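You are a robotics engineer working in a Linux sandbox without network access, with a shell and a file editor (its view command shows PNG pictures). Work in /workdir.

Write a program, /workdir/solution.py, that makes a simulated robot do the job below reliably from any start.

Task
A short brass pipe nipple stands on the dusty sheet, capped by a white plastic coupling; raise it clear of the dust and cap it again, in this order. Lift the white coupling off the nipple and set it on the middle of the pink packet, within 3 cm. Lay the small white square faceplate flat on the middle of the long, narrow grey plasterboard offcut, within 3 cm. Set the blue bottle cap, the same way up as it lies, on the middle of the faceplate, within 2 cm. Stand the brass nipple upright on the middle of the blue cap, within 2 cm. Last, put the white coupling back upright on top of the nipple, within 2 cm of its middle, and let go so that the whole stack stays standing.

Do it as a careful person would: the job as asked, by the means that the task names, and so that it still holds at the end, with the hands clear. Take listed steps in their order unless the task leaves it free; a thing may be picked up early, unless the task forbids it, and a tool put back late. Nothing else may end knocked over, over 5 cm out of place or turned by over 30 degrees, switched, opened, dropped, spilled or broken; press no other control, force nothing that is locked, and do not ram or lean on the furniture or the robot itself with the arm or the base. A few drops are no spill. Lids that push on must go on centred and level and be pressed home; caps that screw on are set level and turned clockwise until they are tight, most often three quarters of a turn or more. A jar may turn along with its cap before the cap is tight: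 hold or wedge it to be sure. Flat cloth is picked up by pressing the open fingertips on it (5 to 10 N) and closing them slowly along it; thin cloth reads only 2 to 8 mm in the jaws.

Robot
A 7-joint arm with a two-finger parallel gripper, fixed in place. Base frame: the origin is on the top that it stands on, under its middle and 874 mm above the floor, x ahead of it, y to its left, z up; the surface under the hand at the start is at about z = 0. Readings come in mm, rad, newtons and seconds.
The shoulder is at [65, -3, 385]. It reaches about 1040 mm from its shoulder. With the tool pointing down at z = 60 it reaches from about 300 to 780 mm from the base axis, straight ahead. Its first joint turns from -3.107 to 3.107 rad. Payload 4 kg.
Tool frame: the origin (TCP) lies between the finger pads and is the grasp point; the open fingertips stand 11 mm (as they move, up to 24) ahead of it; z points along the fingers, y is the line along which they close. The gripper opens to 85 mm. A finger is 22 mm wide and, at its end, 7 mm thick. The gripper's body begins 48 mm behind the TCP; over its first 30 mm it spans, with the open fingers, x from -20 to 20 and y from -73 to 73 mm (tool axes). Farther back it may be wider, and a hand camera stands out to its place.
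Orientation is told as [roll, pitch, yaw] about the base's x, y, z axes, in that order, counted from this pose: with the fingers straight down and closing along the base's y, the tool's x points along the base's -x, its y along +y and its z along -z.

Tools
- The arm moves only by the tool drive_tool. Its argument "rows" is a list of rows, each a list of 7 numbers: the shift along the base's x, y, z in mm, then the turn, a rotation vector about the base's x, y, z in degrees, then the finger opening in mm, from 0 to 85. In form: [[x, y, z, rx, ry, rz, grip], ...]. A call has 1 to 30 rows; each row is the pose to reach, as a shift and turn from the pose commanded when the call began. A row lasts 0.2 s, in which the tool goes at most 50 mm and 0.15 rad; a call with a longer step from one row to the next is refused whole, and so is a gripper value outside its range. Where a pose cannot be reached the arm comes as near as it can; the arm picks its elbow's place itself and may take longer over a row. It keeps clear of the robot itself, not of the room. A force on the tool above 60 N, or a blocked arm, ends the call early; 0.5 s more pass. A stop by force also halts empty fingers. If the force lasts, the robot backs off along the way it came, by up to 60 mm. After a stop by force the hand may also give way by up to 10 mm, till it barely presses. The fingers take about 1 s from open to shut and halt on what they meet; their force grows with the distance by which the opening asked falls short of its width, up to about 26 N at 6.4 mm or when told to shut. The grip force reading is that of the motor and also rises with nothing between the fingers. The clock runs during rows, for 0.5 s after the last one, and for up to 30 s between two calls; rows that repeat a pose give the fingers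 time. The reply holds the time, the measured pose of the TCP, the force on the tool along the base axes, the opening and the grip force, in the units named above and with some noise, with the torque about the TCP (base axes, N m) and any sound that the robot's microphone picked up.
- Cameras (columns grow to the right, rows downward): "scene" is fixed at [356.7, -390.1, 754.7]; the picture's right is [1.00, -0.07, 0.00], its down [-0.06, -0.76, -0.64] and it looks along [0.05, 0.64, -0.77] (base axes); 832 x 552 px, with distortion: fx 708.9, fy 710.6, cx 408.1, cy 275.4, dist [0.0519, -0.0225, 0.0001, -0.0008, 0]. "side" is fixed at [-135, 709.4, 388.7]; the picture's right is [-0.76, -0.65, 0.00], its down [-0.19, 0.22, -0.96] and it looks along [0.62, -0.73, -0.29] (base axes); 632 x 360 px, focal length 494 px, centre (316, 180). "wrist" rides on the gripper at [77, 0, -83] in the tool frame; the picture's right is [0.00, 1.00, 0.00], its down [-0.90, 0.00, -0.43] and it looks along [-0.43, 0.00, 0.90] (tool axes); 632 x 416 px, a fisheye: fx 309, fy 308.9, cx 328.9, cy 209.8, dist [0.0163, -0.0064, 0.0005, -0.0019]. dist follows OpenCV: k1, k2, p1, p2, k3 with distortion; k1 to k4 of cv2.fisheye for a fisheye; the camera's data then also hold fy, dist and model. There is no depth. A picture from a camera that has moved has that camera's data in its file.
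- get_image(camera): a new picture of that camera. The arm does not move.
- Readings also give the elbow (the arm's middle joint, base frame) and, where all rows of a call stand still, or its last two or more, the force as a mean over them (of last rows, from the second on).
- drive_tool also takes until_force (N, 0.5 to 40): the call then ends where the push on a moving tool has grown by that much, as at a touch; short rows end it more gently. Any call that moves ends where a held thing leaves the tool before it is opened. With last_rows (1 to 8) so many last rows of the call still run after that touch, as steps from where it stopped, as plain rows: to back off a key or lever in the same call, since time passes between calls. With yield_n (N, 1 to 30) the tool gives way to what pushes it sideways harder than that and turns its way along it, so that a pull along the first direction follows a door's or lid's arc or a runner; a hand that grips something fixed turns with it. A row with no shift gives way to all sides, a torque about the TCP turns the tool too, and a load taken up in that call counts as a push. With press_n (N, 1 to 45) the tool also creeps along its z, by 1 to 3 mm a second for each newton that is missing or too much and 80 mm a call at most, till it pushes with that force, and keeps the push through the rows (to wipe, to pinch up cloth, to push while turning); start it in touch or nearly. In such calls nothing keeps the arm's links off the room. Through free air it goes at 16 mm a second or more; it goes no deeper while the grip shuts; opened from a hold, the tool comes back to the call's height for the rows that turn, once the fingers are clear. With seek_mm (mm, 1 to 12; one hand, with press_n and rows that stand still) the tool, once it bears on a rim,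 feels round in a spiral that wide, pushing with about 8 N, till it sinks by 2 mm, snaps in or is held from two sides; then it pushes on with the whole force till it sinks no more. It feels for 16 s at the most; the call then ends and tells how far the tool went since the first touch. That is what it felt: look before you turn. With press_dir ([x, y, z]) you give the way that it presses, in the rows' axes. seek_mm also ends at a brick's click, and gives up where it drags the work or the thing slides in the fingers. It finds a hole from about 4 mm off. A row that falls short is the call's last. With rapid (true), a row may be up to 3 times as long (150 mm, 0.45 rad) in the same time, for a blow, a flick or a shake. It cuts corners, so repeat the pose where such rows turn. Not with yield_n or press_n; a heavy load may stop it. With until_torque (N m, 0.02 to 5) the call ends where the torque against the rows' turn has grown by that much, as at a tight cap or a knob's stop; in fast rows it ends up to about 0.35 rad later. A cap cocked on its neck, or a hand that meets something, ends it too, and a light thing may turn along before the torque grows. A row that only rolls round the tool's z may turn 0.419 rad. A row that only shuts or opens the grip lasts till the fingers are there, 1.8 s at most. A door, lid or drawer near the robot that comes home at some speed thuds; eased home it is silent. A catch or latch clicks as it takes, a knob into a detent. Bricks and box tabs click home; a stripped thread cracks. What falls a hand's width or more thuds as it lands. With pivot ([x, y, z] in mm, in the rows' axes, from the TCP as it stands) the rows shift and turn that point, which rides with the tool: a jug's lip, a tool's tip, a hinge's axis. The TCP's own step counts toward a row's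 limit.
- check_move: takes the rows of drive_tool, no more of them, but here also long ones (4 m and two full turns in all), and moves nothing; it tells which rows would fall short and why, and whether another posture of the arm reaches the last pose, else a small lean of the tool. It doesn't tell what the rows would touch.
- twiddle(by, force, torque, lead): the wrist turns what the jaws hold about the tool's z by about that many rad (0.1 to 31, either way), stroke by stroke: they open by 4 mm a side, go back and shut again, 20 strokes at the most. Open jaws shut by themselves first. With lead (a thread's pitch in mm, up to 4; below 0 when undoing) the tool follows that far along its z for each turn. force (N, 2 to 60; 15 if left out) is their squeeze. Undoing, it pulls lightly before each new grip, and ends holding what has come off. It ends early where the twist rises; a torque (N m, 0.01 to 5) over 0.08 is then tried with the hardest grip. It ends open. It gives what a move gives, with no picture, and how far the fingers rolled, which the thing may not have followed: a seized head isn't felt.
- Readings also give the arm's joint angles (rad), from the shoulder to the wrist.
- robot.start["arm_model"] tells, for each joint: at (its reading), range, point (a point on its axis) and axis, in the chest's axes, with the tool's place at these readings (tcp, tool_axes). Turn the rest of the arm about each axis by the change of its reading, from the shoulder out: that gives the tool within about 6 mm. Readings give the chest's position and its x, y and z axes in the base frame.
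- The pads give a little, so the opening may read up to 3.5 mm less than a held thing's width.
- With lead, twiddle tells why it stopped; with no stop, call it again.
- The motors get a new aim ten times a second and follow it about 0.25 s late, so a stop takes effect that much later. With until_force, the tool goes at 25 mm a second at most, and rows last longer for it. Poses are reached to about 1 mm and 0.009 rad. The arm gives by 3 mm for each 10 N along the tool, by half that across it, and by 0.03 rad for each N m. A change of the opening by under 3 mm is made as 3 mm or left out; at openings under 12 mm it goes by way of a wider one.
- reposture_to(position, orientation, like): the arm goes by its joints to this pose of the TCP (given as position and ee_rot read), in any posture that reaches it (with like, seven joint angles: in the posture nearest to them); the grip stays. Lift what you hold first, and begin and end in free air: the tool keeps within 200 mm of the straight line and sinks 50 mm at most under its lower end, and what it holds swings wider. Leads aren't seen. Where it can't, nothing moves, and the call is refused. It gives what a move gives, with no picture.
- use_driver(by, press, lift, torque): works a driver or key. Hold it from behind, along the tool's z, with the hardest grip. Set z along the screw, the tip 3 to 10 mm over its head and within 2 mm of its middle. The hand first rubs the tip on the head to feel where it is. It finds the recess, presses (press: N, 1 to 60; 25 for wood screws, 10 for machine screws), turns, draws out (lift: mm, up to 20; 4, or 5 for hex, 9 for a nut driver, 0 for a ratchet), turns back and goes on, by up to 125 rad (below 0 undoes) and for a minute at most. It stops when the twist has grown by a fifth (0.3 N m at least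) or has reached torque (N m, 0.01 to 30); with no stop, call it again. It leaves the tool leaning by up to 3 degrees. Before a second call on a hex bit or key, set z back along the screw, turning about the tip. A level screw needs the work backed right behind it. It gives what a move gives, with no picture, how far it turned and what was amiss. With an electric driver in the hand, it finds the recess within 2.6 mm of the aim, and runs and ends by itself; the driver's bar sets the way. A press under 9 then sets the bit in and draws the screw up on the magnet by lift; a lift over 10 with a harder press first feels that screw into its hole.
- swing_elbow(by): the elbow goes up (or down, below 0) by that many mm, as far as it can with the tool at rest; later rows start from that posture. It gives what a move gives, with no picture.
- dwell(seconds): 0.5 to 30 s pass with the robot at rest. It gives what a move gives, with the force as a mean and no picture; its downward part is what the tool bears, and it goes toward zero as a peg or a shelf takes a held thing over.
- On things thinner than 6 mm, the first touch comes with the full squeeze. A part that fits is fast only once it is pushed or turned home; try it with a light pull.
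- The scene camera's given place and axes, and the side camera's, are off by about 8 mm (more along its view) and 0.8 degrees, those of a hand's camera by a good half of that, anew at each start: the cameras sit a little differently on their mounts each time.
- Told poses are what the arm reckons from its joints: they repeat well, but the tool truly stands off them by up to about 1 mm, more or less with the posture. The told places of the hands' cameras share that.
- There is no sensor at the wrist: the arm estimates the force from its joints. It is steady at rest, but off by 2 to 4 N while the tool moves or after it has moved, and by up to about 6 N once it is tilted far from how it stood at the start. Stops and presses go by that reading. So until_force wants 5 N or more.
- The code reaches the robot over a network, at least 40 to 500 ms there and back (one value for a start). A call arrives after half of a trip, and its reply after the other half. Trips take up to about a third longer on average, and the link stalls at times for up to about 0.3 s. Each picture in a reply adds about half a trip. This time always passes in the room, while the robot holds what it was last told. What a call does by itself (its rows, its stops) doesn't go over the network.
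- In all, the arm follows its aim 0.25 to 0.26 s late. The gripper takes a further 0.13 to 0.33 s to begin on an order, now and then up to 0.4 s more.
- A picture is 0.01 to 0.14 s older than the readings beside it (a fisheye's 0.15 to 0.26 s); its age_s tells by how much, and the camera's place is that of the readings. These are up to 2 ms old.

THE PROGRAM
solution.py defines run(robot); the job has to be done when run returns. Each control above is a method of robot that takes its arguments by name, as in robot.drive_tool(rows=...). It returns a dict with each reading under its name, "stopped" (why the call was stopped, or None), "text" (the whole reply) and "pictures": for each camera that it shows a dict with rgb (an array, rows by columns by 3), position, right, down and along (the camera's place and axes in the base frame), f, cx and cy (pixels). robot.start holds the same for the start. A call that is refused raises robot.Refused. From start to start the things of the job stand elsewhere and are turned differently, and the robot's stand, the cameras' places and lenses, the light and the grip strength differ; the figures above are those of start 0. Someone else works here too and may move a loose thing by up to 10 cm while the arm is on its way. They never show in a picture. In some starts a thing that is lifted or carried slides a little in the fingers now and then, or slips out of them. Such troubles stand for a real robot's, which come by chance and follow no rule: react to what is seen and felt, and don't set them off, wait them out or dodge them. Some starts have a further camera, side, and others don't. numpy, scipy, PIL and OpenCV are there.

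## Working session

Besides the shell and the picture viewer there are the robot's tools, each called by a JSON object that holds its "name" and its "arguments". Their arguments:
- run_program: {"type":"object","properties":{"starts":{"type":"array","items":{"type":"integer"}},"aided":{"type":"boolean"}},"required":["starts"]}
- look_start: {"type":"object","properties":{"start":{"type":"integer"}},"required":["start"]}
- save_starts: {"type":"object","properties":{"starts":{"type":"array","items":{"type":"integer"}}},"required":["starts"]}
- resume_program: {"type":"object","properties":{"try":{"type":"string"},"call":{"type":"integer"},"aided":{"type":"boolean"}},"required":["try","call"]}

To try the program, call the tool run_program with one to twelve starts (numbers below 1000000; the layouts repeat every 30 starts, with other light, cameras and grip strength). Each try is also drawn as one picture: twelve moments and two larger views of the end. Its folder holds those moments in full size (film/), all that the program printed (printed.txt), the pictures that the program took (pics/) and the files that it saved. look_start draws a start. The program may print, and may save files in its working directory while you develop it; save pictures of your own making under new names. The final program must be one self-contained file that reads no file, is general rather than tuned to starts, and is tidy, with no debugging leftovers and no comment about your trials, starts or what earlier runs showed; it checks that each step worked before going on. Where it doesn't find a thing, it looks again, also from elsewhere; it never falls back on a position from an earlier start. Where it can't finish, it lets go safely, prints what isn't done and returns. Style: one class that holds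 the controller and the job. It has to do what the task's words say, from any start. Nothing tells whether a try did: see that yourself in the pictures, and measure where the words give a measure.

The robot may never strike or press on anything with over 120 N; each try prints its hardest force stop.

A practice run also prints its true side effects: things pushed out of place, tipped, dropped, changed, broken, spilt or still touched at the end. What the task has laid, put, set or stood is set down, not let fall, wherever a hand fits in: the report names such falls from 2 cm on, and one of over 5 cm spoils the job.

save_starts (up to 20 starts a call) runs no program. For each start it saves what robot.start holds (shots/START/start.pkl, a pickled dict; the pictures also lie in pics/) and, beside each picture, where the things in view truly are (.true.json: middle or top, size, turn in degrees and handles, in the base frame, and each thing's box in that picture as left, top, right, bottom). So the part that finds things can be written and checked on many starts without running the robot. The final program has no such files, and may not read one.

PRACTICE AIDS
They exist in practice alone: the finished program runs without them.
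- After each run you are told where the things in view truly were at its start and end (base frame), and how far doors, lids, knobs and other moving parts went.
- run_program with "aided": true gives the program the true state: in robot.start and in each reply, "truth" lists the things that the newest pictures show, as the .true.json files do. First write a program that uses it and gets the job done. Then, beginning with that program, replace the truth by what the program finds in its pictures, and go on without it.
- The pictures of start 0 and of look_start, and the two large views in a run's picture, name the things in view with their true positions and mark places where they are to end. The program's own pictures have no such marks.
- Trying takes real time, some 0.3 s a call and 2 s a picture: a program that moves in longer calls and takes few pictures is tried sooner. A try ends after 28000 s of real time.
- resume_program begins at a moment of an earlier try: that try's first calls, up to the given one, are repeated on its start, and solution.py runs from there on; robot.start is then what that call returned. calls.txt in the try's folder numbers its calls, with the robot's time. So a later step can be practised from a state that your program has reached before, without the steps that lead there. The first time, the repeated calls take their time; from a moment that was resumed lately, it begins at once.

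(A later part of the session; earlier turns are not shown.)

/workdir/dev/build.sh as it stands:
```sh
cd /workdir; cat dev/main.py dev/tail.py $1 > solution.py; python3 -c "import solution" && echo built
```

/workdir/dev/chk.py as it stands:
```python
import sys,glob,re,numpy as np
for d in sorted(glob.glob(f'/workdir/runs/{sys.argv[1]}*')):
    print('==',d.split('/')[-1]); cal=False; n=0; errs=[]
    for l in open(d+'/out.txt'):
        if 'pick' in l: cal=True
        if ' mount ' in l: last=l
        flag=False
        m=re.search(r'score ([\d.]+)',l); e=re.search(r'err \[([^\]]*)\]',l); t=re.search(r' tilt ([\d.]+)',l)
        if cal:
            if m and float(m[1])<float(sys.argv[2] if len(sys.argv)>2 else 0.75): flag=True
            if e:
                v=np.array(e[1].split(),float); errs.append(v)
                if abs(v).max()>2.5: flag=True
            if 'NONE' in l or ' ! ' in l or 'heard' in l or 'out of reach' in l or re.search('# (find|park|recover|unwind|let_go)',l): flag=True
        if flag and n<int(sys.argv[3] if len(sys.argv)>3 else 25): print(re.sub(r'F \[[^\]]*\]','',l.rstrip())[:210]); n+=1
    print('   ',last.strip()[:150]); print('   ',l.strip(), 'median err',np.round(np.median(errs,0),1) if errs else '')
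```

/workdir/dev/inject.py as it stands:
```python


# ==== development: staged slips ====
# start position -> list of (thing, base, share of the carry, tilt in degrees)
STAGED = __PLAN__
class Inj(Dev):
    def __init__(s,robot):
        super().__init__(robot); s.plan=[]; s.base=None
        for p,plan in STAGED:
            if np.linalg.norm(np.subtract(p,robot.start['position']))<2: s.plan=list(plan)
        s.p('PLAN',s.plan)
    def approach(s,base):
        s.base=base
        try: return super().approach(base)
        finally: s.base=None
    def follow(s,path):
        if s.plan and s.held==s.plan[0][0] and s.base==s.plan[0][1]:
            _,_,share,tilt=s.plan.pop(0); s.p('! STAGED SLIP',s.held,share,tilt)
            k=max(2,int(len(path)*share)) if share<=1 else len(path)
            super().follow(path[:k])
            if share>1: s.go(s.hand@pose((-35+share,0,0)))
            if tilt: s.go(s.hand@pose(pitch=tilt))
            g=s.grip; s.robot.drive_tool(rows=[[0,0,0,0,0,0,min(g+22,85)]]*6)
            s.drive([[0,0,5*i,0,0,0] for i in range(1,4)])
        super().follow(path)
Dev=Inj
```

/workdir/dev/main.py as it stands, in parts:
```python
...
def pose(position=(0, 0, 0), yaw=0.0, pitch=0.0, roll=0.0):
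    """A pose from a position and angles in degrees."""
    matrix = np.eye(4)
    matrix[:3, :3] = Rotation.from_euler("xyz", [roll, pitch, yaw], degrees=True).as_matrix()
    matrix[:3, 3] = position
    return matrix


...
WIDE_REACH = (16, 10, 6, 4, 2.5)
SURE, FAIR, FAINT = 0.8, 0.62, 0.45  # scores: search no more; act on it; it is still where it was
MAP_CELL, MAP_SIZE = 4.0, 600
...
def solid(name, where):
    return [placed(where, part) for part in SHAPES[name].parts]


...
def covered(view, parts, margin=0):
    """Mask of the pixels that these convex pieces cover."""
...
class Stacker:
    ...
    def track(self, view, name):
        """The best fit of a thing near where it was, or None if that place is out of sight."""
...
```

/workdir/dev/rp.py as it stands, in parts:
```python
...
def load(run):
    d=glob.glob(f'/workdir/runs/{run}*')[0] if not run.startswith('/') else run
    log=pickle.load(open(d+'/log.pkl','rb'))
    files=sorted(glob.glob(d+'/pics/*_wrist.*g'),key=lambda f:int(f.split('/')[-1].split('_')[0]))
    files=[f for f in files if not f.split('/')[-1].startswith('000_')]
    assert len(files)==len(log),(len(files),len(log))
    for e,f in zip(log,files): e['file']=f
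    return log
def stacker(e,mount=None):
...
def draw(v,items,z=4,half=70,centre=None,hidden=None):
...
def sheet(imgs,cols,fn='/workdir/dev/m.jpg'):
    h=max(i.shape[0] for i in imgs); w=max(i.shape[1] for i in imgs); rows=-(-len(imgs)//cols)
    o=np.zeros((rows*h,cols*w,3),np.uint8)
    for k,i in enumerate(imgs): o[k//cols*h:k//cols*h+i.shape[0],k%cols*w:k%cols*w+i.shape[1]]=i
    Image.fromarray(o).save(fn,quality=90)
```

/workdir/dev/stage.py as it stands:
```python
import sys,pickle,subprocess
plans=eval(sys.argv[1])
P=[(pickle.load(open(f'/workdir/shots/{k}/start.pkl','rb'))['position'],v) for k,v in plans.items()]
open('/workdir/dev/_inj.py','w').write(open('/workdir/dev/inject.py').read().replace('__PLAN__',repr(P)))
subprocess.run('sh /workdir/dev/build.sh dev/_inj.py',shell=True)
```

```bash
cd /workdir/dev && ls ../runs && cat > t8.py <<'E'
from rp import *
L=load('009_start10')
ims=[]
for n in (45,46,47,51):
    s,v=stacker(L[n])
    if 'coupling' in s.things:
        r=s.track(v,'coupling'); print(n,r.score,r.pose[:3,3],L[n]['truth'].get('coupling',{}).get('centre'))
        hidden=s.hidden(v,'coupling',16)
        inside=(M.covered(v,M.solid('coupling',r.pose))>0)&(hidden==0); print(' colour',v.colours['pale'][inside].mean(), r.match.weights.mean())
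        ims.append(draw(v,[('coupling',r.pose)],z=3,half=90))
sheet(ims,4)
E
python3 t8.py; grep -n "look 4[4-9]" -A6 ../runs/009_start10*/out.txt | cut -c1-200 | head -60
```

```text
003_start0
004_start1
005_start14
005_start2
005_start21
005_start3
005_start5
005_start6
006_start1
007_start1
008_start0
008_start11
008_start14
008_start19
008_start2
008_start21
008_start3
008_start6
009_start0
009_start10
009_start12
009_start21
009_start4
009_start7
009_start8
009_start9
45 0.8360471034866358 [277.49255951  49.50424886  16.        ] [277.0, 49.0, 15.0]
 colour 0.8790328 0.87866664
46 0.6739856272119504 [278.379469    49.35217092  16.        ] [277.0, 49.0, 15.0]
 colour 0.7594592 0.82720846
47 0.4392335791330946 [279.2183188   49.10502371  16.        ] [277.0, 49.0, 15.0]
 colour 0.6197932 0.6831512
51 0.41742101503440077 [279.16869928  49.03883552  16.        ] [277.0, 49.0, 15.0]
 colour 0.59731174 0.6192265
230: 203.7  look 44
231- 203.7    spot 44 coupling [276.8 50.1 16.0] yaw 7.7 tilt 90 score 0.75 vis 0.98 err [-0.2 1.1 1.0] ttilt 90 0.9s
232- 203.7 # pick coupling
233- 203.7 # reach_for coupling
234- 206.7   drive 3 [0.0 0.0 0.0 0.0 0.0 0.0] -> [323.7 89.7 191.5] [-0.4 0.4 -161.0] F [-0.9 0.2 1.6] op 50.4 q [-0.08 2.35 0.04 0.45 -0.04] 
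235- 209.3   drive 10 [-39.2 -38.6 -36.0 -8.6 34.4 -10.8] -> [284.6 50.6 155.9] [0.2 -34.9 -172.3] F [0.1 3.5 0.0] op 50.4 q [-0.04 2.00 0.00 1.02 -0.06] 
236: 209.3  look 45
237- 209.3    spot 45 coupling [277.5 49.5 16.0] yaw 6.5 tilt 90 score 0.81 vis 1.00 err [0.5 0.5 1.0] ttilt 90 0.0s
238- 211.5   drive 6 [0.6 -0.2 0.0 0.2 0.1 -1.3] -> [285.1 50.5 155.8] [0.1 -35.1 -173.6] F [0.4 2.6 0.6] op 50.4 q [-0.04 1.99 -0.01 1.02 -0.06] 
239- 213.7   drive 8 [0.1 -0.1 -92.7 0.1 -0.1 0.1] -> [285.6 49.8 63.1] [0.1 -35.1 -173.6] F [-0.6 3.7 2.4] op 50.4 q [-0.04 1.97 -0.01 0.81 -0.05] 
240: 213.7  look 46
241- 213.7    spot 46 coupling [278.4 49.4 16.0] yaw 6.3 tilt 90 score 0.65 vis 1.00 err [1.4 0.4 1.0] ttilt 90 1.1s
242- 217.9   drive 11 [-0.0 -0.0 -36.0 0.0 0.0 0.0] -> [285.6 50.2 27.2] [0.1 -35.2 -173.6] F [0.7 4.1 2.4] op 50.4 q [-0.03 1.95 -0.01 0.75 -0.05] 
243: 217.9  look 47
244- 217.9    spot 47 coupling NONE [277.0, 49.0, 15.0] 0.7s
245- 217.9 ! reach_for False
246- 221.2   drive 8 [0.0 0.0 73.9 0.0 0.0 0.0] -> [285.4 50.3 100.9] [0.1 -35.1 -173.6] F [-0.9 4.4 -0.7] op 50.4 q [-0.04 1.99 -0.01 0.89 -0.06] 
247- 221.2 # reach_for coupling
248- 221.2 # find coupling
249- 222.2   drive 2 [0.0 0.0 5.4 0.0 0.0 0.0] -> [285.1 50.4 106.3] [0.1 -35.1 -173.6] F [0.1 3.1 -0.6] op 50.4 q [-0.04 1.99 -0.01 0.90 -0.06] 
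--
251: 225.0  look 48
252- 225.0    spot 48 coupling [277.5 49.6 16.0] yaw 6.4 tilt 90 score 0.82 vis 1.00 err [0.5 0.6 1.0] ttilt 90 0.3s
253- 228.1   drive 10 [-46.9 -10.8 -22.0 -5.9 34.3 -6.1] -> [285.4 50.8 108.3] [0.1 -34.7 -173.7] F [-0.1 3.0 1.1] op 50.4 q [-0.04 2.00 -0.01 0.90 -0.06] 
254: 228.1  look 49
255- 228.1    spot 49 coupling [277.8 49.6 16.0] yaw 6.6 tilt 90 score 0.79 vis 1.00 err [0.8 0.6 1.0] ttilt 90 0.8s
256- 231.0   drive 6 [0.1 -0.3 0.0 0.1 0.3 0.2] -> [285.5 50.8 108.2] [-0.2 -35.1 -173.0] F [-0.1 2.6 1.4] op 50.4 q [-0.04 1.99 -0.01 0.91 -0.05] 
257- 233.1   drive 7 [-0.0 -0.3 -45.1 -0.1 -0.1 -0.4] -> [285.4 50.1 62.8] [-0.2 -35.1 -173.5] F [0.4 1.6 1.5] op 50.4 q [-0.04 1.98 -0.01 0.81 -0.05] 
258- 233.1  look 50
259- 233.1    spot 50 coupling [278.7 49.5 16.0] yaw 6.5 tilt 90 score 0.65 vis 1.00 err [1.7 0.5 1.0] ttilt 90 1.0s
260- 235.3   drive 2 [0.6 0.1 0.1 0.0 0.0 0.0] -> [286.1 49.9 62.8] [-0.2 -35.1 -173.5] F [-0.7 2.3 1.8] op 50.4 q [-0.04 1.97 -0.01 0.81 -0.05] 
```

View /workdir/dev/m.jpg

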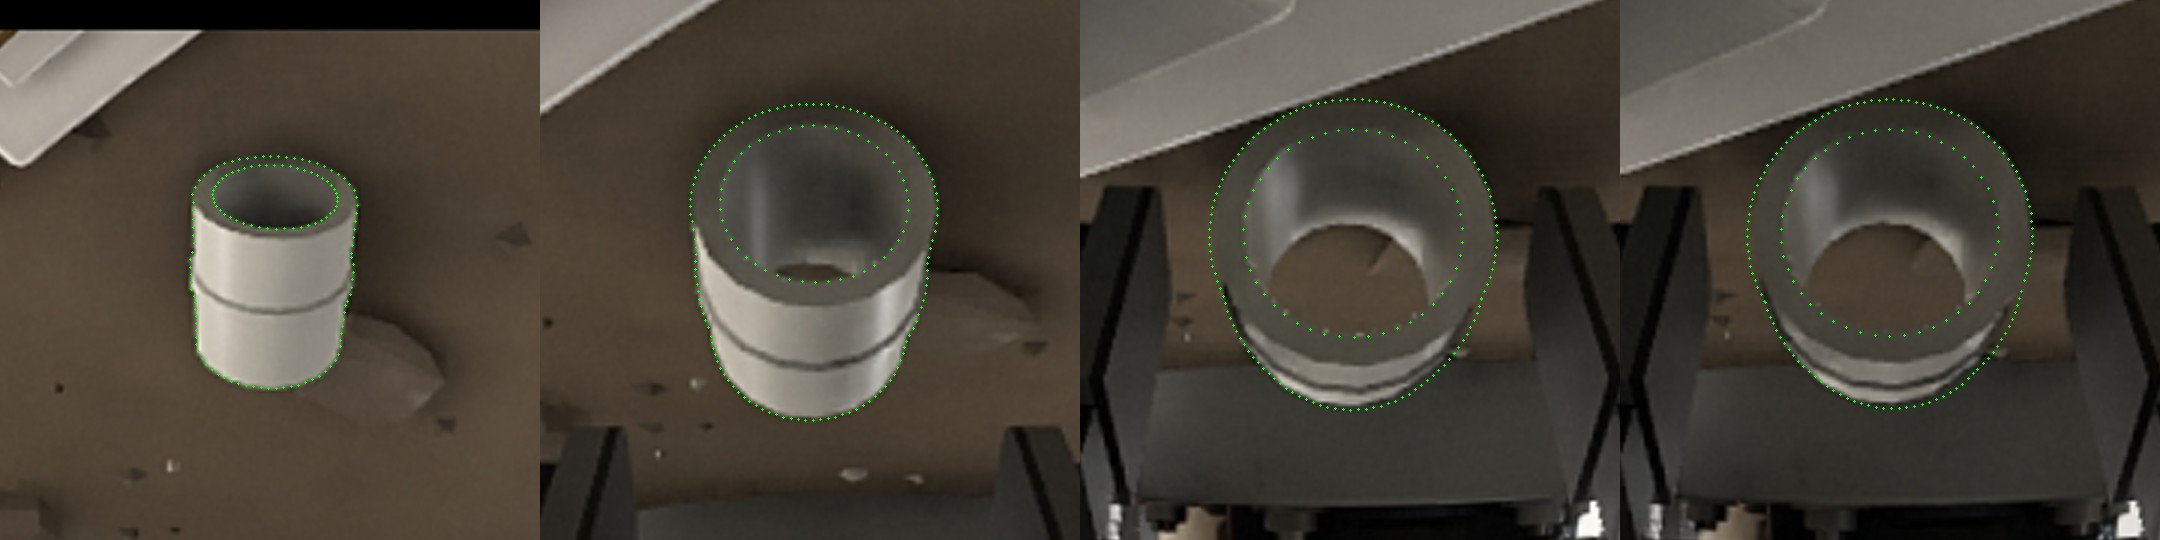

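```bash
cd /workdir/dev && sed -i 's/SURE, FAIR, FAINT = 0.8, 0.62, 0.45 /SURE, FAIR, FAINT = 0.8, 0.62, 0.35 /' main.py && grep -n "^SURE" main.py && python3 stage.py "{7:[('nipple','cap',0.4,40)],10:[('coupling','nipple',1,0)],12:[('nipple','cap',1,0)],8:[('faceplate','offcut',0.8,0)]}"; grep -h PLAN ../runs/009*/out.txt
```

```text
142:SURE, FAIR, FAINT = 0.8, 0.62, 0.35  # scores: search no more; act on it; it is still where it was
built
   0.0 PLAN []
   0.0 PLAN [('coupling', 'nipple', 1, 0)]
   0.0 PLAN [('nipple', 'cap', 1, 0)]
   0.0 PLAN []
   0.0 PLAN [('coupling', 'packet', 0.5, 40)]
   0.0 PLAN [('nipple', 'cap', 0.4, -40)]
   0.0 PLAN [('faceplate', 'offcut', 0.75, 0)]
   0.0 PLAN [('cap', 'faceplate', 0.95, 0)]
```

{"name": "run_program", "arguments": {"starts": [7,10,12,8,13,15,16,17,18,20,22,23], "aided": true}}

```text
start 7: the program ran to its end; ended at 318 s after 164 calls; force stops 0; side effects: none; picture: runs/010_start7/film.png
truly, at the start (base frame, mm): white pipe coupling middle [750.0, 220.0, 44.0], turned 180.0 degrees; wall plug packet middle [649.0, -29.0, 10.0], turned -95.0 degrees; blank faceplate middle [427.0, -19.0, 5.0], turned 171.0 degrees; plasterboard offcut middle [480.0, 220.0, 6.0], turned 180.0 degrees; bottle cap middle [567.0, 127.0, 9.0], turned -57.0 degrees; brass nipple middle [750.0, 220.0, 20.0], turned 180.0 degrees; red-tipped batten middle [400.0, 412.0, 29.0], turned -159.0 degrees; black waste pipe middle [423.0, 697.0, 36.0], turned 180.0 degrees
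truly, at the end (base frame, mm): white pipe coupling middle [482.0, 221.0, 84.0], turned -165.0 degrees; wall plug packet middle [649.0, -29.0, 10.0], turned -95.0 degrees; blank faceplate middle [481.0, 220.0, 17.0], turned 180.0 degrees; plasterboard offcut middle [480.0, 220.0, 6.0], turned 180.0 degrees; bottle cap middle [482.0, 221.0, 30.0], turned -43.0 degrees; brass nipple middle [482.0, 220.0, 59.0], turned -91.0 degrees; red-tipped batten middle [400.0, 412.0, 29.0], turned -159.0 degrees; plaster flake middle [240.0, 19.0, 3.0], turned -113.0 degrees; plaster flake middle [160.0, 120.0, 3.0], turned -71.0 degrees
truly, parts that move: drywall screw gun clutch ring turns from 0 (shut) to 360 (open) degrees: 0 at the start, 0 to 0 on the way, 0 at the end
Trying again: the nipple slipped out of the fingers.
Done: the stack stands, with the coupling back on the nipple.

start 10: the program ran to its end; ended at 256 s after 157 calls; force stops 0; side effects: white pipe coupling was dropped, not set down; picture: runs/010_start10/film.png
truly, at the start (base frame, mm): white pipe coupling middle [750.0, 220.0, 44.0], turned 180.0 degrees; wall plug packet middle [601.0, 12.0, 10.0], turned -145.0 degrees; blank faceplate middle [418.0, -44.0, 5.0], turned -4.0 degrees; plasterboard offcut middle [356.0, 101.0, 6.0], turned -45.0 degrees; bottle cap middle [669.0, 168.0, 9.0], turned 107.0 degrees; brass nipple middle [750.0, 220.0, 20.0], turned 180.0 degrees; plaster flake middle [240.0, 19.0, 3.0], turned -113.0 degrees
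truly, at the end (base frame, mm): white pipe coupling middle [356.0, 102.0, 84.0], turned 132.0 degrees; wall plug packet middle [601.0, 12.0, 10.0], turned -145.0 degrees; blank faceplate middle [356.0, 101.0, 17.0], turned 45.0 degrees; plasterboard offcut middle [356.0, 101.0, 6.0], turned -45.0 degrees; bottle cap middle [357.0, 101.0, 30.0], turned 122.0 degrees; brass nipple middle [356.0, 101.0, 59.0], turned 166.0 degrees; plaster flake middle [240.0, 19.0, 3.0], turned -113.0 degrees; plaster flake middle [160.0, 120.0, 3.0], turned -71.0 degrees; red-tipped batten middle [400.0, 412.0, 29.0], turned -159.0 degrees
truly, parts that move: moisture meter switch turns from 0 (shut) to 90 (open) degrees: 0 at the start, 0 to 0 on the way, 0 at the end; far right hatch screw slides from 0 (shut) to 16 (open) mm: 0 at the start, 0 to 0 on the way, 0 at the end
Trying again: the coupling slipped out of the fingers.
Done: the stack stands, with the coupling back on the nipple.

start 12: the program ran to its end; ended at 243 s after 154 calls; force stops 0; side effects: none; picture: runs/010_start12/film.png
truly, at the start (base frame, mm): white pipe coupling middle [750.0, 220.0, 44.0], turned 180.0 degrees; wall plug packet middle [430.0, 72.0, 10.0], turned 95.0 degrees; blank faceplate middle [594.0, 22.0, 5.0], turned -33.0 degrees; plasterboard offcut middle [480.0, 220.0, 6.0], turned 180.0 degrees; bottle cap middle [680.0, 185.0, 9.0], turned -164.0 degrees; brass nipple middle [750.0, 220.0, 20.0], turned 180.0 degrees; plaster flake middle [240.0, 19.0, 3.0], turned -113.0 degrees
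truly, at the end (base frame, mm): white pipe coupling middle [490.0, 224.0, 84.0], turned -166.0 degrees; wall plug packet middle [430.0, 72.0, 10.0], turned 95.0 degrees; blank faceplate middle [481.0, 220.0, 17.0], turned 0.0 degrees; plasterboard offcut middle [480.0, 220.0, 6.0], turned 180.0 degrees; bottle cap middle [491.0, 224.0, 30.0], turned -148.0 degrees; brass nipple middle [491.0, 224.0, 59.0], turned -151.0 degrees; red-tipped batten middle [400.0, 412.0, 29.0], turned -159.0 degrees; plaster flake middle [240.0, 19.0, 3.0], turned -113.0 degrees; plaster flake middle [160.0, 120.0, 3.0], turned -71.0 degrees
truly, parts that move: moisture meter switch turns from 0 (shut) to 90 (open) degrees: 0 at the start, 0 to 0 on the way, 0 at the end
Trying again: the nipple slipped out of the fingers.
Done: the stack stands, with the coupling back on the nipple.

start 8: the program ran to its end; ended at 263 s after 159 calls; force stops 0; side effects: none; picture: runs/010_start8/film.png
truly, at the start (base frame, mm): white pipe coupling middle [750.0, 220.0, 44.0], turned 180.0 degrees; wall plug packet middle [618.0, 4.0, 10.0], turned 47.0 degrees; blank faceplate middle [433.0, -30.0, 5.0], turned 169.0 degrees; plasterboard offcut middle [395.0, 83.0, 6.0], turned -3.0 degrees; bottle cap middle [554.0, 186.0, 9.0], turned -134.0 degrees; brass nipple middle [750.0, 220.0, 20.0], turned 180.0 degrees; plaster flake middle [240.0, 19.0, 3.0], turned -113.0 degrees; work gloves middle [903.0, 40.0, 13.0], turned 0.0 degrees
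truly, at the end (base frame, mm): white pipe coupling middle [396.0, 83.0, 84.0], turned 156.0 degrees; wall plug packet middle [619.0, 4.0, 10.0], turned 47.0 degrees; blank faceplate middle [395.0, 83.0, 17.0], turned 177.0 degrees; plasterboard offcut middle [395.0, 83.0, 6.0], turned -3.0 degrees; bottle cap middle [396.0, 83.0, 30.0], turned -140.0 degrees; brass nipple middle [397.0, 83.0, 59.0], turned -168.0 degrees; plaster flake middle [240.0, 19.0, 3.0], turned -113.0 degrees; plaster flake middle [160.0, 120.0, 3.0], turned -71.0 degrees; red-tipped batten middle [400.0, 412.0, 29.0], turned -159.0 degrees
truly, parts that move: moisture meter switch turns from 0 (shut) to 90 (open) degrees: 0 at the start, 0 to 0 on the way, 0 at the end
Trying again: the faceplate slipped out of the fingers.
Done: the stack stands, with the coupling back on the nipple.

start 13: the program ran to its end; ended at 243 s after 130 calls; force stops 0; side effects: none; picture: runs/010_start13/film.png
truly, at the start (base frame, mm): white pipe coupling middle [750.0, 220.0, 44.0], turned 180.0 degrees; wall plug packet middle [669.0, -31.0, 10.0], turned 58.0 degrees; blank faceplate middle [435.0, 10.0, 5.0], turned -13.0 degrees; plasterboard offcut middle [423.0, 154.0, 6.0], turned -157.0 degrees; bottle cap middle [680.0, 191.0, 9.0], turned -9.0 degrees; brass nipple middle [750.0, 220.0, 20.0], turned 180.0 degrees; red-tipped batten middle [400.0, 412.0, 29.0], turned -159.0 degrees; black pipe socket middle [124.0, 545.0, 29.0], turned 180.0 degrees; black waste pipe middle [423.0, 697.0, 36.0], turned 180.0 degrees; plaster flake middle [160.0, 120.0, 3.0], turned -71.0 degrees
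truly, at the end (base frame, mm): white pipe coupling middle [425.0, 154.0, 84.0], turned 158.0 degrees; wall plug packet middle [669.0, -31.0, 10.0], turned 58.0 degrees; blank faceplate middle [424.0, 154.0, 17.0], turned 23.0 degrees; plasterboard offcut middle [423.0, 154.0, 6.0], turned -157.0 degrees; bottle cap middle [426.0, 154.0, 30.0], turned -1.0 degrees; brass nipple middle [426.0, 154.0, 59.0], turned -156.0 degrees; plaster flake middle [240.0, 19.0, 3.0], turned -113.0 degrees; red-tipped batten middle [400.0, 412.0, 29.0], turned -159.0 degrees; plaster flake middle [160.0, 120.0, 3.0], turned -71.0 degrees
Done: the stack stands, with the coupling back on the nipple.

start 15: the program ran to its end; ended at 237 s after 126 calls; force stops 0; side effects: none; picture: runs/010_start15/film.png
truly, at the start (base frame, mm): white pipe coupling middle [750.0, 220.0, 44.0], turned 180.0 degrees; wall plug packet middle [625.0, 26.0, 10.0], turned 28.0 degrees; blank faceplate middle [411.0, -8.0, 5.0], turned 97.0 degrees; plasterboard offcut middle [480.0, 220.0, 6.0], turned 180.0 degrees; bottle cap middle [691.0, 151.0, 9.0], turned -51.0 degrees; brass nipple middle [750.0, 220.0, 20.0], turned 180.0 degrees; plaster flake middle [240.0, 19.0, 3.0], turned -113.0 degrees
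truly, at the end (base frame, mm): white pipe coupling middle [481.0, 221.0, 84.0], turned 137.0 degrees; wall plug packet middle [625.0, 26.0, 10.0], turned 28.0 degrees; blank faceplate middle [480.0, 220.0, 17.0], turned 90.0 degrees; plasterboard offcut middle [480.0, 220.0, 6.0], turned 180.0 degrees; bottle cap middle [481.0, 221.0, 30.0], turned -34.0 degrees; brass nipple middle [481.0, 221.0, 59.0], turned -149.0 degrees; red-tipped batten middle [400.0, 413.0, 29.0], turned -159.0 degrees; plaster flake middle [240.0, 19.0, 3.0], turned -113.0 degrees; plaster flake middle [160.0, 120.0, 3.0], turned -71.0 degrees
truly, parts that move: moisture meter switch turns from 0 (shut) to 90 (open) degrees: 0 at the start, 0 to 0 on the way, 0 at the end
Done: the stack stands, with the coupling back on the nipple.

start 16: the program ran to its end; ended at 212 s after 131 calls; force stops 0; side effects: none; picture: runs/010_start16/film.png
truly, at the start (base frame, mm): white pipe coupling middle [750.0, 220.0, 44.0], turned 180.0 degrees; wall plug packet middle [635.0, -34.0, 10.0], turned -58.0 degrees; blank faceplate middle [396.0, -61.0, 5.0], turned 91.0 degrees; plasterboard offcut middle [362.0, 123.0, 6.0], turned 107.0 degrees; bottle cap middle [665.0, 102.0, 9.0], turned -37.0 degrees; brass nipple middle [750.0, 220.0, 20.0], turned 180.0 degrees
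truly, at the end (base frame, mm): white pipe coupling middle [362.0, 123.0, 84.0], turned -153.0 degrees; wall plug packet middle [635.0, -34.0, 10.0], turned -58.0 degrees; blank faceplate middle [362.0, 122.0, 17.0], turned 107.0 degrees; plasterboard offcut middle [362.0, 123.0, 6.0], turned 107.0 degrees; bottle cap middle [362.0, 122.0, 30.0], turned -35.0 degrees; brass nipple middle [362.0, 123.0, 59.0], turned -164.0 degrees; plaster flake middle [240.0, 19.0, 3.0], turned -113.0 degrees; plaster flake middle [160.0, 120.0, 3.0], turned -71.0 degrees; red-tipped batten middle [400.0, 412.0, 29.0], turned -159.0 degrees
Done: the stack stands, with the coupling back on the nipple.

start 17: the program ran to its end; ended at 238 s after 131 calls; force stops 0; side effects: none; picture: runs/010_start17/film.png
truly, at the start (base frame, mm): white pipe coupling middle [750.0, 220.0, 44.0], turned 180.0 degrees; wall plug packet middle [653.0, -10.0, 10.0], turned 25.0 degrees; blank faceplate middle [372.0, -66.0, 5.0], turned 61.0 degrees; plasterboard offcut middle [366.0, 124.0, 6.0], turned -43.0 degrees; bottle cap middle [529.0, 70.0, 9.0], turned -63.0 degrees; brass nipple middle [750.0, 220.0, 20.0], turned 180.0 degrees; red-tipped batten middle [400.0, 412.0, 29.0], turned -159.0 degrees
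truly, at the end (base frame, mm): white pipe coupling middle [367.0, 125.0, 84.0], turned 123.0 degrees; wall plug packet middle [653.0, -10.0, 10.0], turned 25.0 degrees; blank faceplate middle [366.0, 123.0, 17.0], turned 47.0 degrees; plasterboard offcut middle [366.0, 124.0, 6.0], turned -43.0 degrees; bottle cap middle [368.0, 124.0, 30.0], turned -60.0 degrees; brass nipple middle [368.0, 124.0, 59.0], turned -164.0 degrees; plaster flake middle [240.0, 19.0, 3.0], turned -113.0 degrees; plaster flake middle [160.0, 120.0, 3.0], turned -71.0 degrees; red-tipped batten middle [400.0, 412.0, 29.0], turned -159.0 degrees
Done: the stack stands, with the coupling back on the nipple.

start 18: the program ran to its end; ended at 220 s after 132 calls; force stops 0; side effects: none; picture: runs/010_start18/film.png
truly, at the start (base frame, mm): white pipe coupling middle [700.0, 220.0, 44.0], turned 180.0 degrees; wall plug packet middle [529.0, 19.0, 10.0], turned -173.0 degrees; blank faceplate middle [395.0, 47.0, 5.0], turned -126.0 degrees; plasterboard offcut middle [430.0, 220.0, 6.0], turned 180.0 degrees; bottle cap middle [632.0, 135.0, 9.0], turned 77.0 degrees; brass nipple middle [700.0, 220.0, 20.0], turned 180.0 degrees; work gloves middle [853.0, 41.0, 13.0], turned 0.0 degrees
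truly, at the end (base frame, mm): white pipe coupling middle [430.0, 221.0, 84.0], turned 103.0 degrees; wall plug packet middle [529.0, 19.0, 10.0], turned -173.0 degrees; blank faceplate middle [430.0, 220.0, 17.0], turned -90.0 degrees; plasterboard offcut middle [430.0, 220.0, 6.0], turned 180.0 degrees; bottle cap middle [430.0, 220.0, 30.0], turned 92.0 degrees; brass nipple middle [430.0, 221.0, 59.0], turned -149.0 degrees; red-tipped batten middle [350.0, 413.0, 29.0], turned -159.0 degrees; plaster flake middle [190.0, 19.0, 3.0], turned -113.0 degrees; plaster flake middle [110.0, 120.0, 3.0], turned -71.0 degrees
truly, parts that move: moisture meter switch turns from 0 (shut) to 90 (open) degrees: 0 at the start, 0 to 0 on the way, 0 at the end
Done: the stack stands, with the coupling back on the nipple.

start 20: the program ran to its end; ended at 229 s after 132 calls; force stops 0; side effects: none; picture: runs/010_start20/film.png
truly, at the start (base frame, mm): white pipe coupling middle [750.0, 220.0, 44.0], turned 180.0 degrees; wall plug packet middle [499.0, -51.0, 10.0], turned -133.0 degrees; blank faceplate middle [359.0, -58.0, 5.0], turned 91.0 degrees; plasterboard offcut middle [485.0, 147.0, 6.0], turned 17.0 degrees; bottle cap middle [706.0, 170.0, 9.0], turned -100.0 degrees; brass nipple middle [750.0, 220.0, 20.0], turned 180.0 degrees; plaster flake middle [240.0, 19.0, 3.0], turned -113.0 degrees
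truly, at the end (base frame, mm): white pipe coupling middle [485.0, 147.0, 84.0], turned 151.0 degrees; wall plug packet middle [499.0, -51.0, 10.0], turned -133.0 degrees; blank faceplate middle [485.0, 147.0, 17.0], turned -163.0 degrees; plasterboard offcut middle [485.0, 147.0, 6.0], turned 17.0 degrees; bottle cap middle [485.0, 147.0, 30.0], turned -98.0 degrees; brass nipple middle [485.0, 147.0, 59.0], turned -163.0 degrees; red-tipped batten middle [400.0, 412.0, 29.0], turned -159.0 degrees; plaster flake middle [240.0, 19.0, 3.0], turned -113.0 degrees; plaster flake middle [160.0, 120.0, 3.0], turned -71.0 degrees
Done: the stack stands, with the coupling back on the nipple.

start 22: the program ran to its end; ended at 229 s after 132 calls; force stops 0; side effects: none; picture: runs/010_start22/film.png
truly, at the start (base frame, mm): white pipe coupling middle [700.0, 220.0, 44.0], turned 180.0 degrees; wall plug packet middle [624.0, -8.0, 10.0], turned -35.0 degrees; blank faceplate middle [409.0, -69.0, 5.0], turned 57.0 degrees; plasterboard offcut middle [372.0, 124.0, 6.0], turned -71.0 degrees; bottle cap middle [626.0, 131.0, 9.0], turned -179.0 degrees; brass nipple middle [700.0, 220.0, 20.0], turned 180.0 degrees; work gloves middle [853.0, 40.0, 13.0], turned 0.0 degrees
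truly, at the end (base frame, mm): white pipe coupling middle [373.0, 126.0, 84.0], turned -101.0 degrees; wall plug packet middle [624.0, -8.0, 10.0], turned -35.0 degrees; blank faceplate middle [372.0, 125.0, 17.0], turned 109.0 degrees; plasterboard offcut middle [372.0, 124.0, 6.0], turned -71.0 degrees; bottle cap middle [373.0, 125.0, 30.0], turned -175.0 degrees; brass nipple middle [373.0, 126.0, 59.0], turned -161.0 degrees; plaster flake middle [190.0, 19.0, 3.0], turned -113.0 degrees; plaster flake middle [110.0, 120.0, 3.0], turned -71.0 degrees; red-tipped batten middle [350.0, 412.0, 29.0], turned -159.0 degrees
Done: the stack stands, with the coupling back on the nipple.

start 23: the program ran to its end; ended at 213 s after 139 calls; force stops 0; side effects: none; picture: runs/010_start23/film.png
truly, at the start (base frame, mm): white pipe coupling middle [750.0, 220.0, 44.0], turned 180.0 degrees; wall plug packet middle [685.0, 98.0, 10.0], turned -177.0 degrees; blank faceplate middle [435.0, 35.0, 5.0], turned -77.0 degrees; plasterboard offcut middle [480.0, 220.0, 6.0], turned 180.0 degrees; bottle cap middle [548.0, 130.0, 9.0], turned -15.0 degrees; brass nipple middle [750.0, 220.0, 20.0], turned 180.0 degrees; red-tipped batten middle [400.0, 413.0, 29.0], turned -159.0 degrees; plaster flake middle [240.0, 19.0, 3.0], turned -113.0 degrees; plaster flake middle [160.0, 120.0, 3.0], turned -71.0 degrees
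truly, at the end (base frame, mm): white pipe coupling middle [481.0, 221.0, 84.0], turned -64.0 degrees; wall plug packet middle [685.0, 98.0, 10.0], turned -177.0 degrees; blank faceplate middle [480.0, 219.0, 17.0], turned -90.0 degrees; plasterboard offcut middle [480.0, 220.0, 6.0], turned -180.0 degrees; bottle cap middle [481.0, 220.0, 30.0], turned -45.0 degrees; brass nipple middle [481.0, 220.0, 59.0], turned -149.0 degrees; red-tipped batten middle [400.0, 413.0, 29.0], turned -159.0 degrees; plaster flake middle [240.0, 19.0, 3.0], turned -113.0 degrees; plaster flake middle [160.0, 120.0, 3.0], turned -71.0 degrees
Done: the stack stands, with the coupling back on the nipple.
```

```bash
cd /workdir && python3 dev/chk.py 010 0.7 14
```

```text
== 010_start10
 186.2 ! STAGED SLIP coupling 1 0
 196.9 ! approach RuntimeError('the coupling slipped out of the fingers')
 196.9 ! place RuntimeError('the coupling slipped out of the fingers')
 196.9 # recover 1
 200.6 # find coupling
 202.7    spot 44 coupling [330.1 150.9 37.5] yaw 45.4 tilt 90 score 0.74 vis 1.00 err [9.1 56.9 -3.5] ttilt 0 1.0s
 208.8 ! reach_for False
 225.8    hold 49 coupling [-0.28 0.06 -7.83] tilt 0.3 score 0.45 err [1.3 0.3 0.6] ttilt 0
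    30.4 mount [-79.50 -3.00 79.11] [0.05 -0.04 0.38] 0f:0.28 0o:0.19 0c:0.13 1f:0.20 1o:0.23 1c:0.12 2f:0.22 2o:0.36 3f:0.31 3o:0.26 4f:0.23 4o:0.36 5f:0
    256.2 real 1231 cpu 10 median err [0.3 0.3 0. ]
== 010_start12
  73.0 ! reach_for False
 155.4 ! STAGED SLIP nipple 1 0
 165.8 ! approach RuntimeError('the nipple slipped out of the fingers')
 165.8 ! place RuntimeError('the nipple slipped out of the fingers')
 165.8 # recover 1
 170.4 # find nipple
    29.8 mount [-75.26 0.99 81.06] [0.17 0.02 -0.26] 0f:0.38 1f:0.26 1o:0.45 1c:0.17 2f:0.18 3f:0.18 3c:0.22 4f:0.23 5f:0.53 5o:0.63 6f:0.23
    243.2 real 1242 cpu 10 median err [ 0.6 -0.1  0. ]
== 010_start13
    33.1 mount [-81.73 0.54 81.55] [0.04 0.12 0.15] 0f:0.18 0o:0.24 1f:0.15 1o:0.32 1c:0.17 2f:0.19 2o:0.41 3f:0.30 3o:0.37 4f:0.18 4o:0.25 4c:0.17 5f:0.2
    242.2 real 1116 cpu 10 median err [ 0.4 -0.7  0. ]
== 010_start15
    38.4 mount [-80.72 2.80 79.61] [0.41 0.23 0.08] 0f:0.26 0c:0.16 1f:0.20 1o:0.48 1c:0.15 2f:0.16 2o:0.41 3f:0.31 3o:0.32 4f:0.24 4c:0.16 5f:0.23 6f:0.1
    236.7 real 1076 cpu 9 median err [0. 0. 0.]
== 010_start16
    33.9 mount [-71.57 -0.15 80.74] [0.23 0.12 0.07] 0f:0.39 0o:0.69 0c:0.17 1f:0.14 1o:0.55 1c:0.16 2f:0.30 2o:0.42 3f:0.35 3o:0.16 4f:0.28 5f:0.32 5o:0.
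    212.3 real 997 cpu 9 median err [ 0.1 -0.3  0. ]
== 010_start17
    32.1 mount [-74.43 3.32 82.13] [0.31 -0.37 -0.15] 0f:0.35 0o:0.36 0c:0.16 1f:0.17 1o:0.25 1c:0.26 2f:0.22 3f:0.35 3o:0.30 3c:0.24 4f:0.24 5f:0.25 5o:0
    237.5 real 1133 cpu 9 median err [-0.7 -0.5  0. ]
== 010_start18
    30.5 mount [-78.53 -0.50 83.76] [0.36 -0.11 0.01] 0f:0.17 0c:0.19 1f:0.16 1o:0.33 1c:0.16 2f:0.13 2o:0.37 2c:0.18 3f:0.28 3o:0.25 4f:0.19 4c:0.20 5f:0
    219.7 real 1008 cpu 9 median err [0.2 0.1 0. ]
== 010_start20
    36.5 mount [-80.91 1.15 81.90] [0.58 0.02 -0.02] 0f:0.39 0o:0.34 0c:0.14 1f:0.39 1o:0.25 1c:0.13 2f:0.18 3f:0.27 3o:0.41 4f:0.24 5f:0.42 6f:0.19
    228.4 real 1040 cpu 10 median err [ 0.  -0.1  0. ]
== 010_start22
    35.3 mount [-73.19 0.70 78.41] [0.13 0.07 0.20] 0f:0.19 0o:0.49 0c:0.15 1o:0.40 1c:0.17 2f:0.22 2o:0.17 3f:0.22 3o:0.27 4f:0.31 5f:0.40 5o:0.20 6f:0.1
    228.4 real 1024 cpu 9 median err [ 0.3 -0.5  0. ]
== 010_start23
    28.9 mount [-81.11 -1.26 90.92] [-0.19 0.37 -0.32] 0f:0.38 0c:0.47 1f:0.23 1o:0.44 1c:0.26 2f:0.23 2o:0.29 2c:0.13 3f:0.42 3o:0.31 3c:0.30 4f:0.20 4c:
    212.4 real 982 cpu 9 median err [0.1 0.  0. ]
== 010_start7
 170.9 ! STAGED SLIP nipple 0.4 40
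 181.9 ! approach RuntimeError('the nipple slipped out of the fingers')
 181.9 ! place RuntimeError('the nipple slipped out of the fingers')
 181.9 # recover 1
 188.8 # find nipple
 191.4    spot 36 nipple [620.8 144.1 13.0] yaw 9.5 tilt 90 score 0.74 vis 1.00 err [-0.2 0.1 -3.0] ttilt 106 0.4s
 198.1    spot 37 nipple [620.9 144.3 13.0] yaw 10.8 tilt 90 score 0.80 vis 1.00 err [-0.1 0.3 -3.0] ttilt 106 0.4s
 203.6    spot 38 nipple [621.5 143.8 13.0] yaw 11.1 tilt 90 score 0.67 vis 1.00 err [0.5 -0.2 -3.0] ttilt 106 0.4s
 208.4    spot 39 nipple [622.0 143.8 13.0] yaw 11.0 tilt 90 score 0.58 vis 1.00 err [1.0 -0.2 -3.0] ttilt 106 0.4s
 213.8    hold 40 nipple [-0.75 -0.12 -21.98] tilt 35.1 score 0.64 err [1.4 0.0 -2.6] ttilt 106
 213.8 # park
    33.9 mount [-81.72 4.81 86.63] [0.38 0.07 0.18] 0f:0.30 0c:0.28 1f:0.24 1o:0.51 1c:0.32 2f:0.29 3f:0.27 3o:0.45 3c:0.33 4f:0.21 4c:0.31 5f:0.18 6f:0.2
    316.9 real 1482 cpu 12 median err [0.5 0.  0. ]
== 010_start8
  64.9 ! lower False
 101.0 ! STAGED SLIP faceplate 0.8 0
 107.3 ! approach RuntimeError('the faceplate slipped out of the fingers')
 107.3 ! place RuntimeError('the faceplate slipped out of the fingers')
 107.3 # recover 1
 112.8 # find faceplate
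    30.8 mount [-71.49 -3.88 78.08] [0.28 0.34 0.16] 0f:0.20 0o:0.26 1f:0.13 1o:0.27 1c:0.37 2f:0.19 3f:0.31 3o:0.58 3c:0.24 4f:0.19 4o:0.17 5f:0.23 5o:0.
    262.7 real 1245 cpu 10 median err [-0.2 -0.6  0. ]
```

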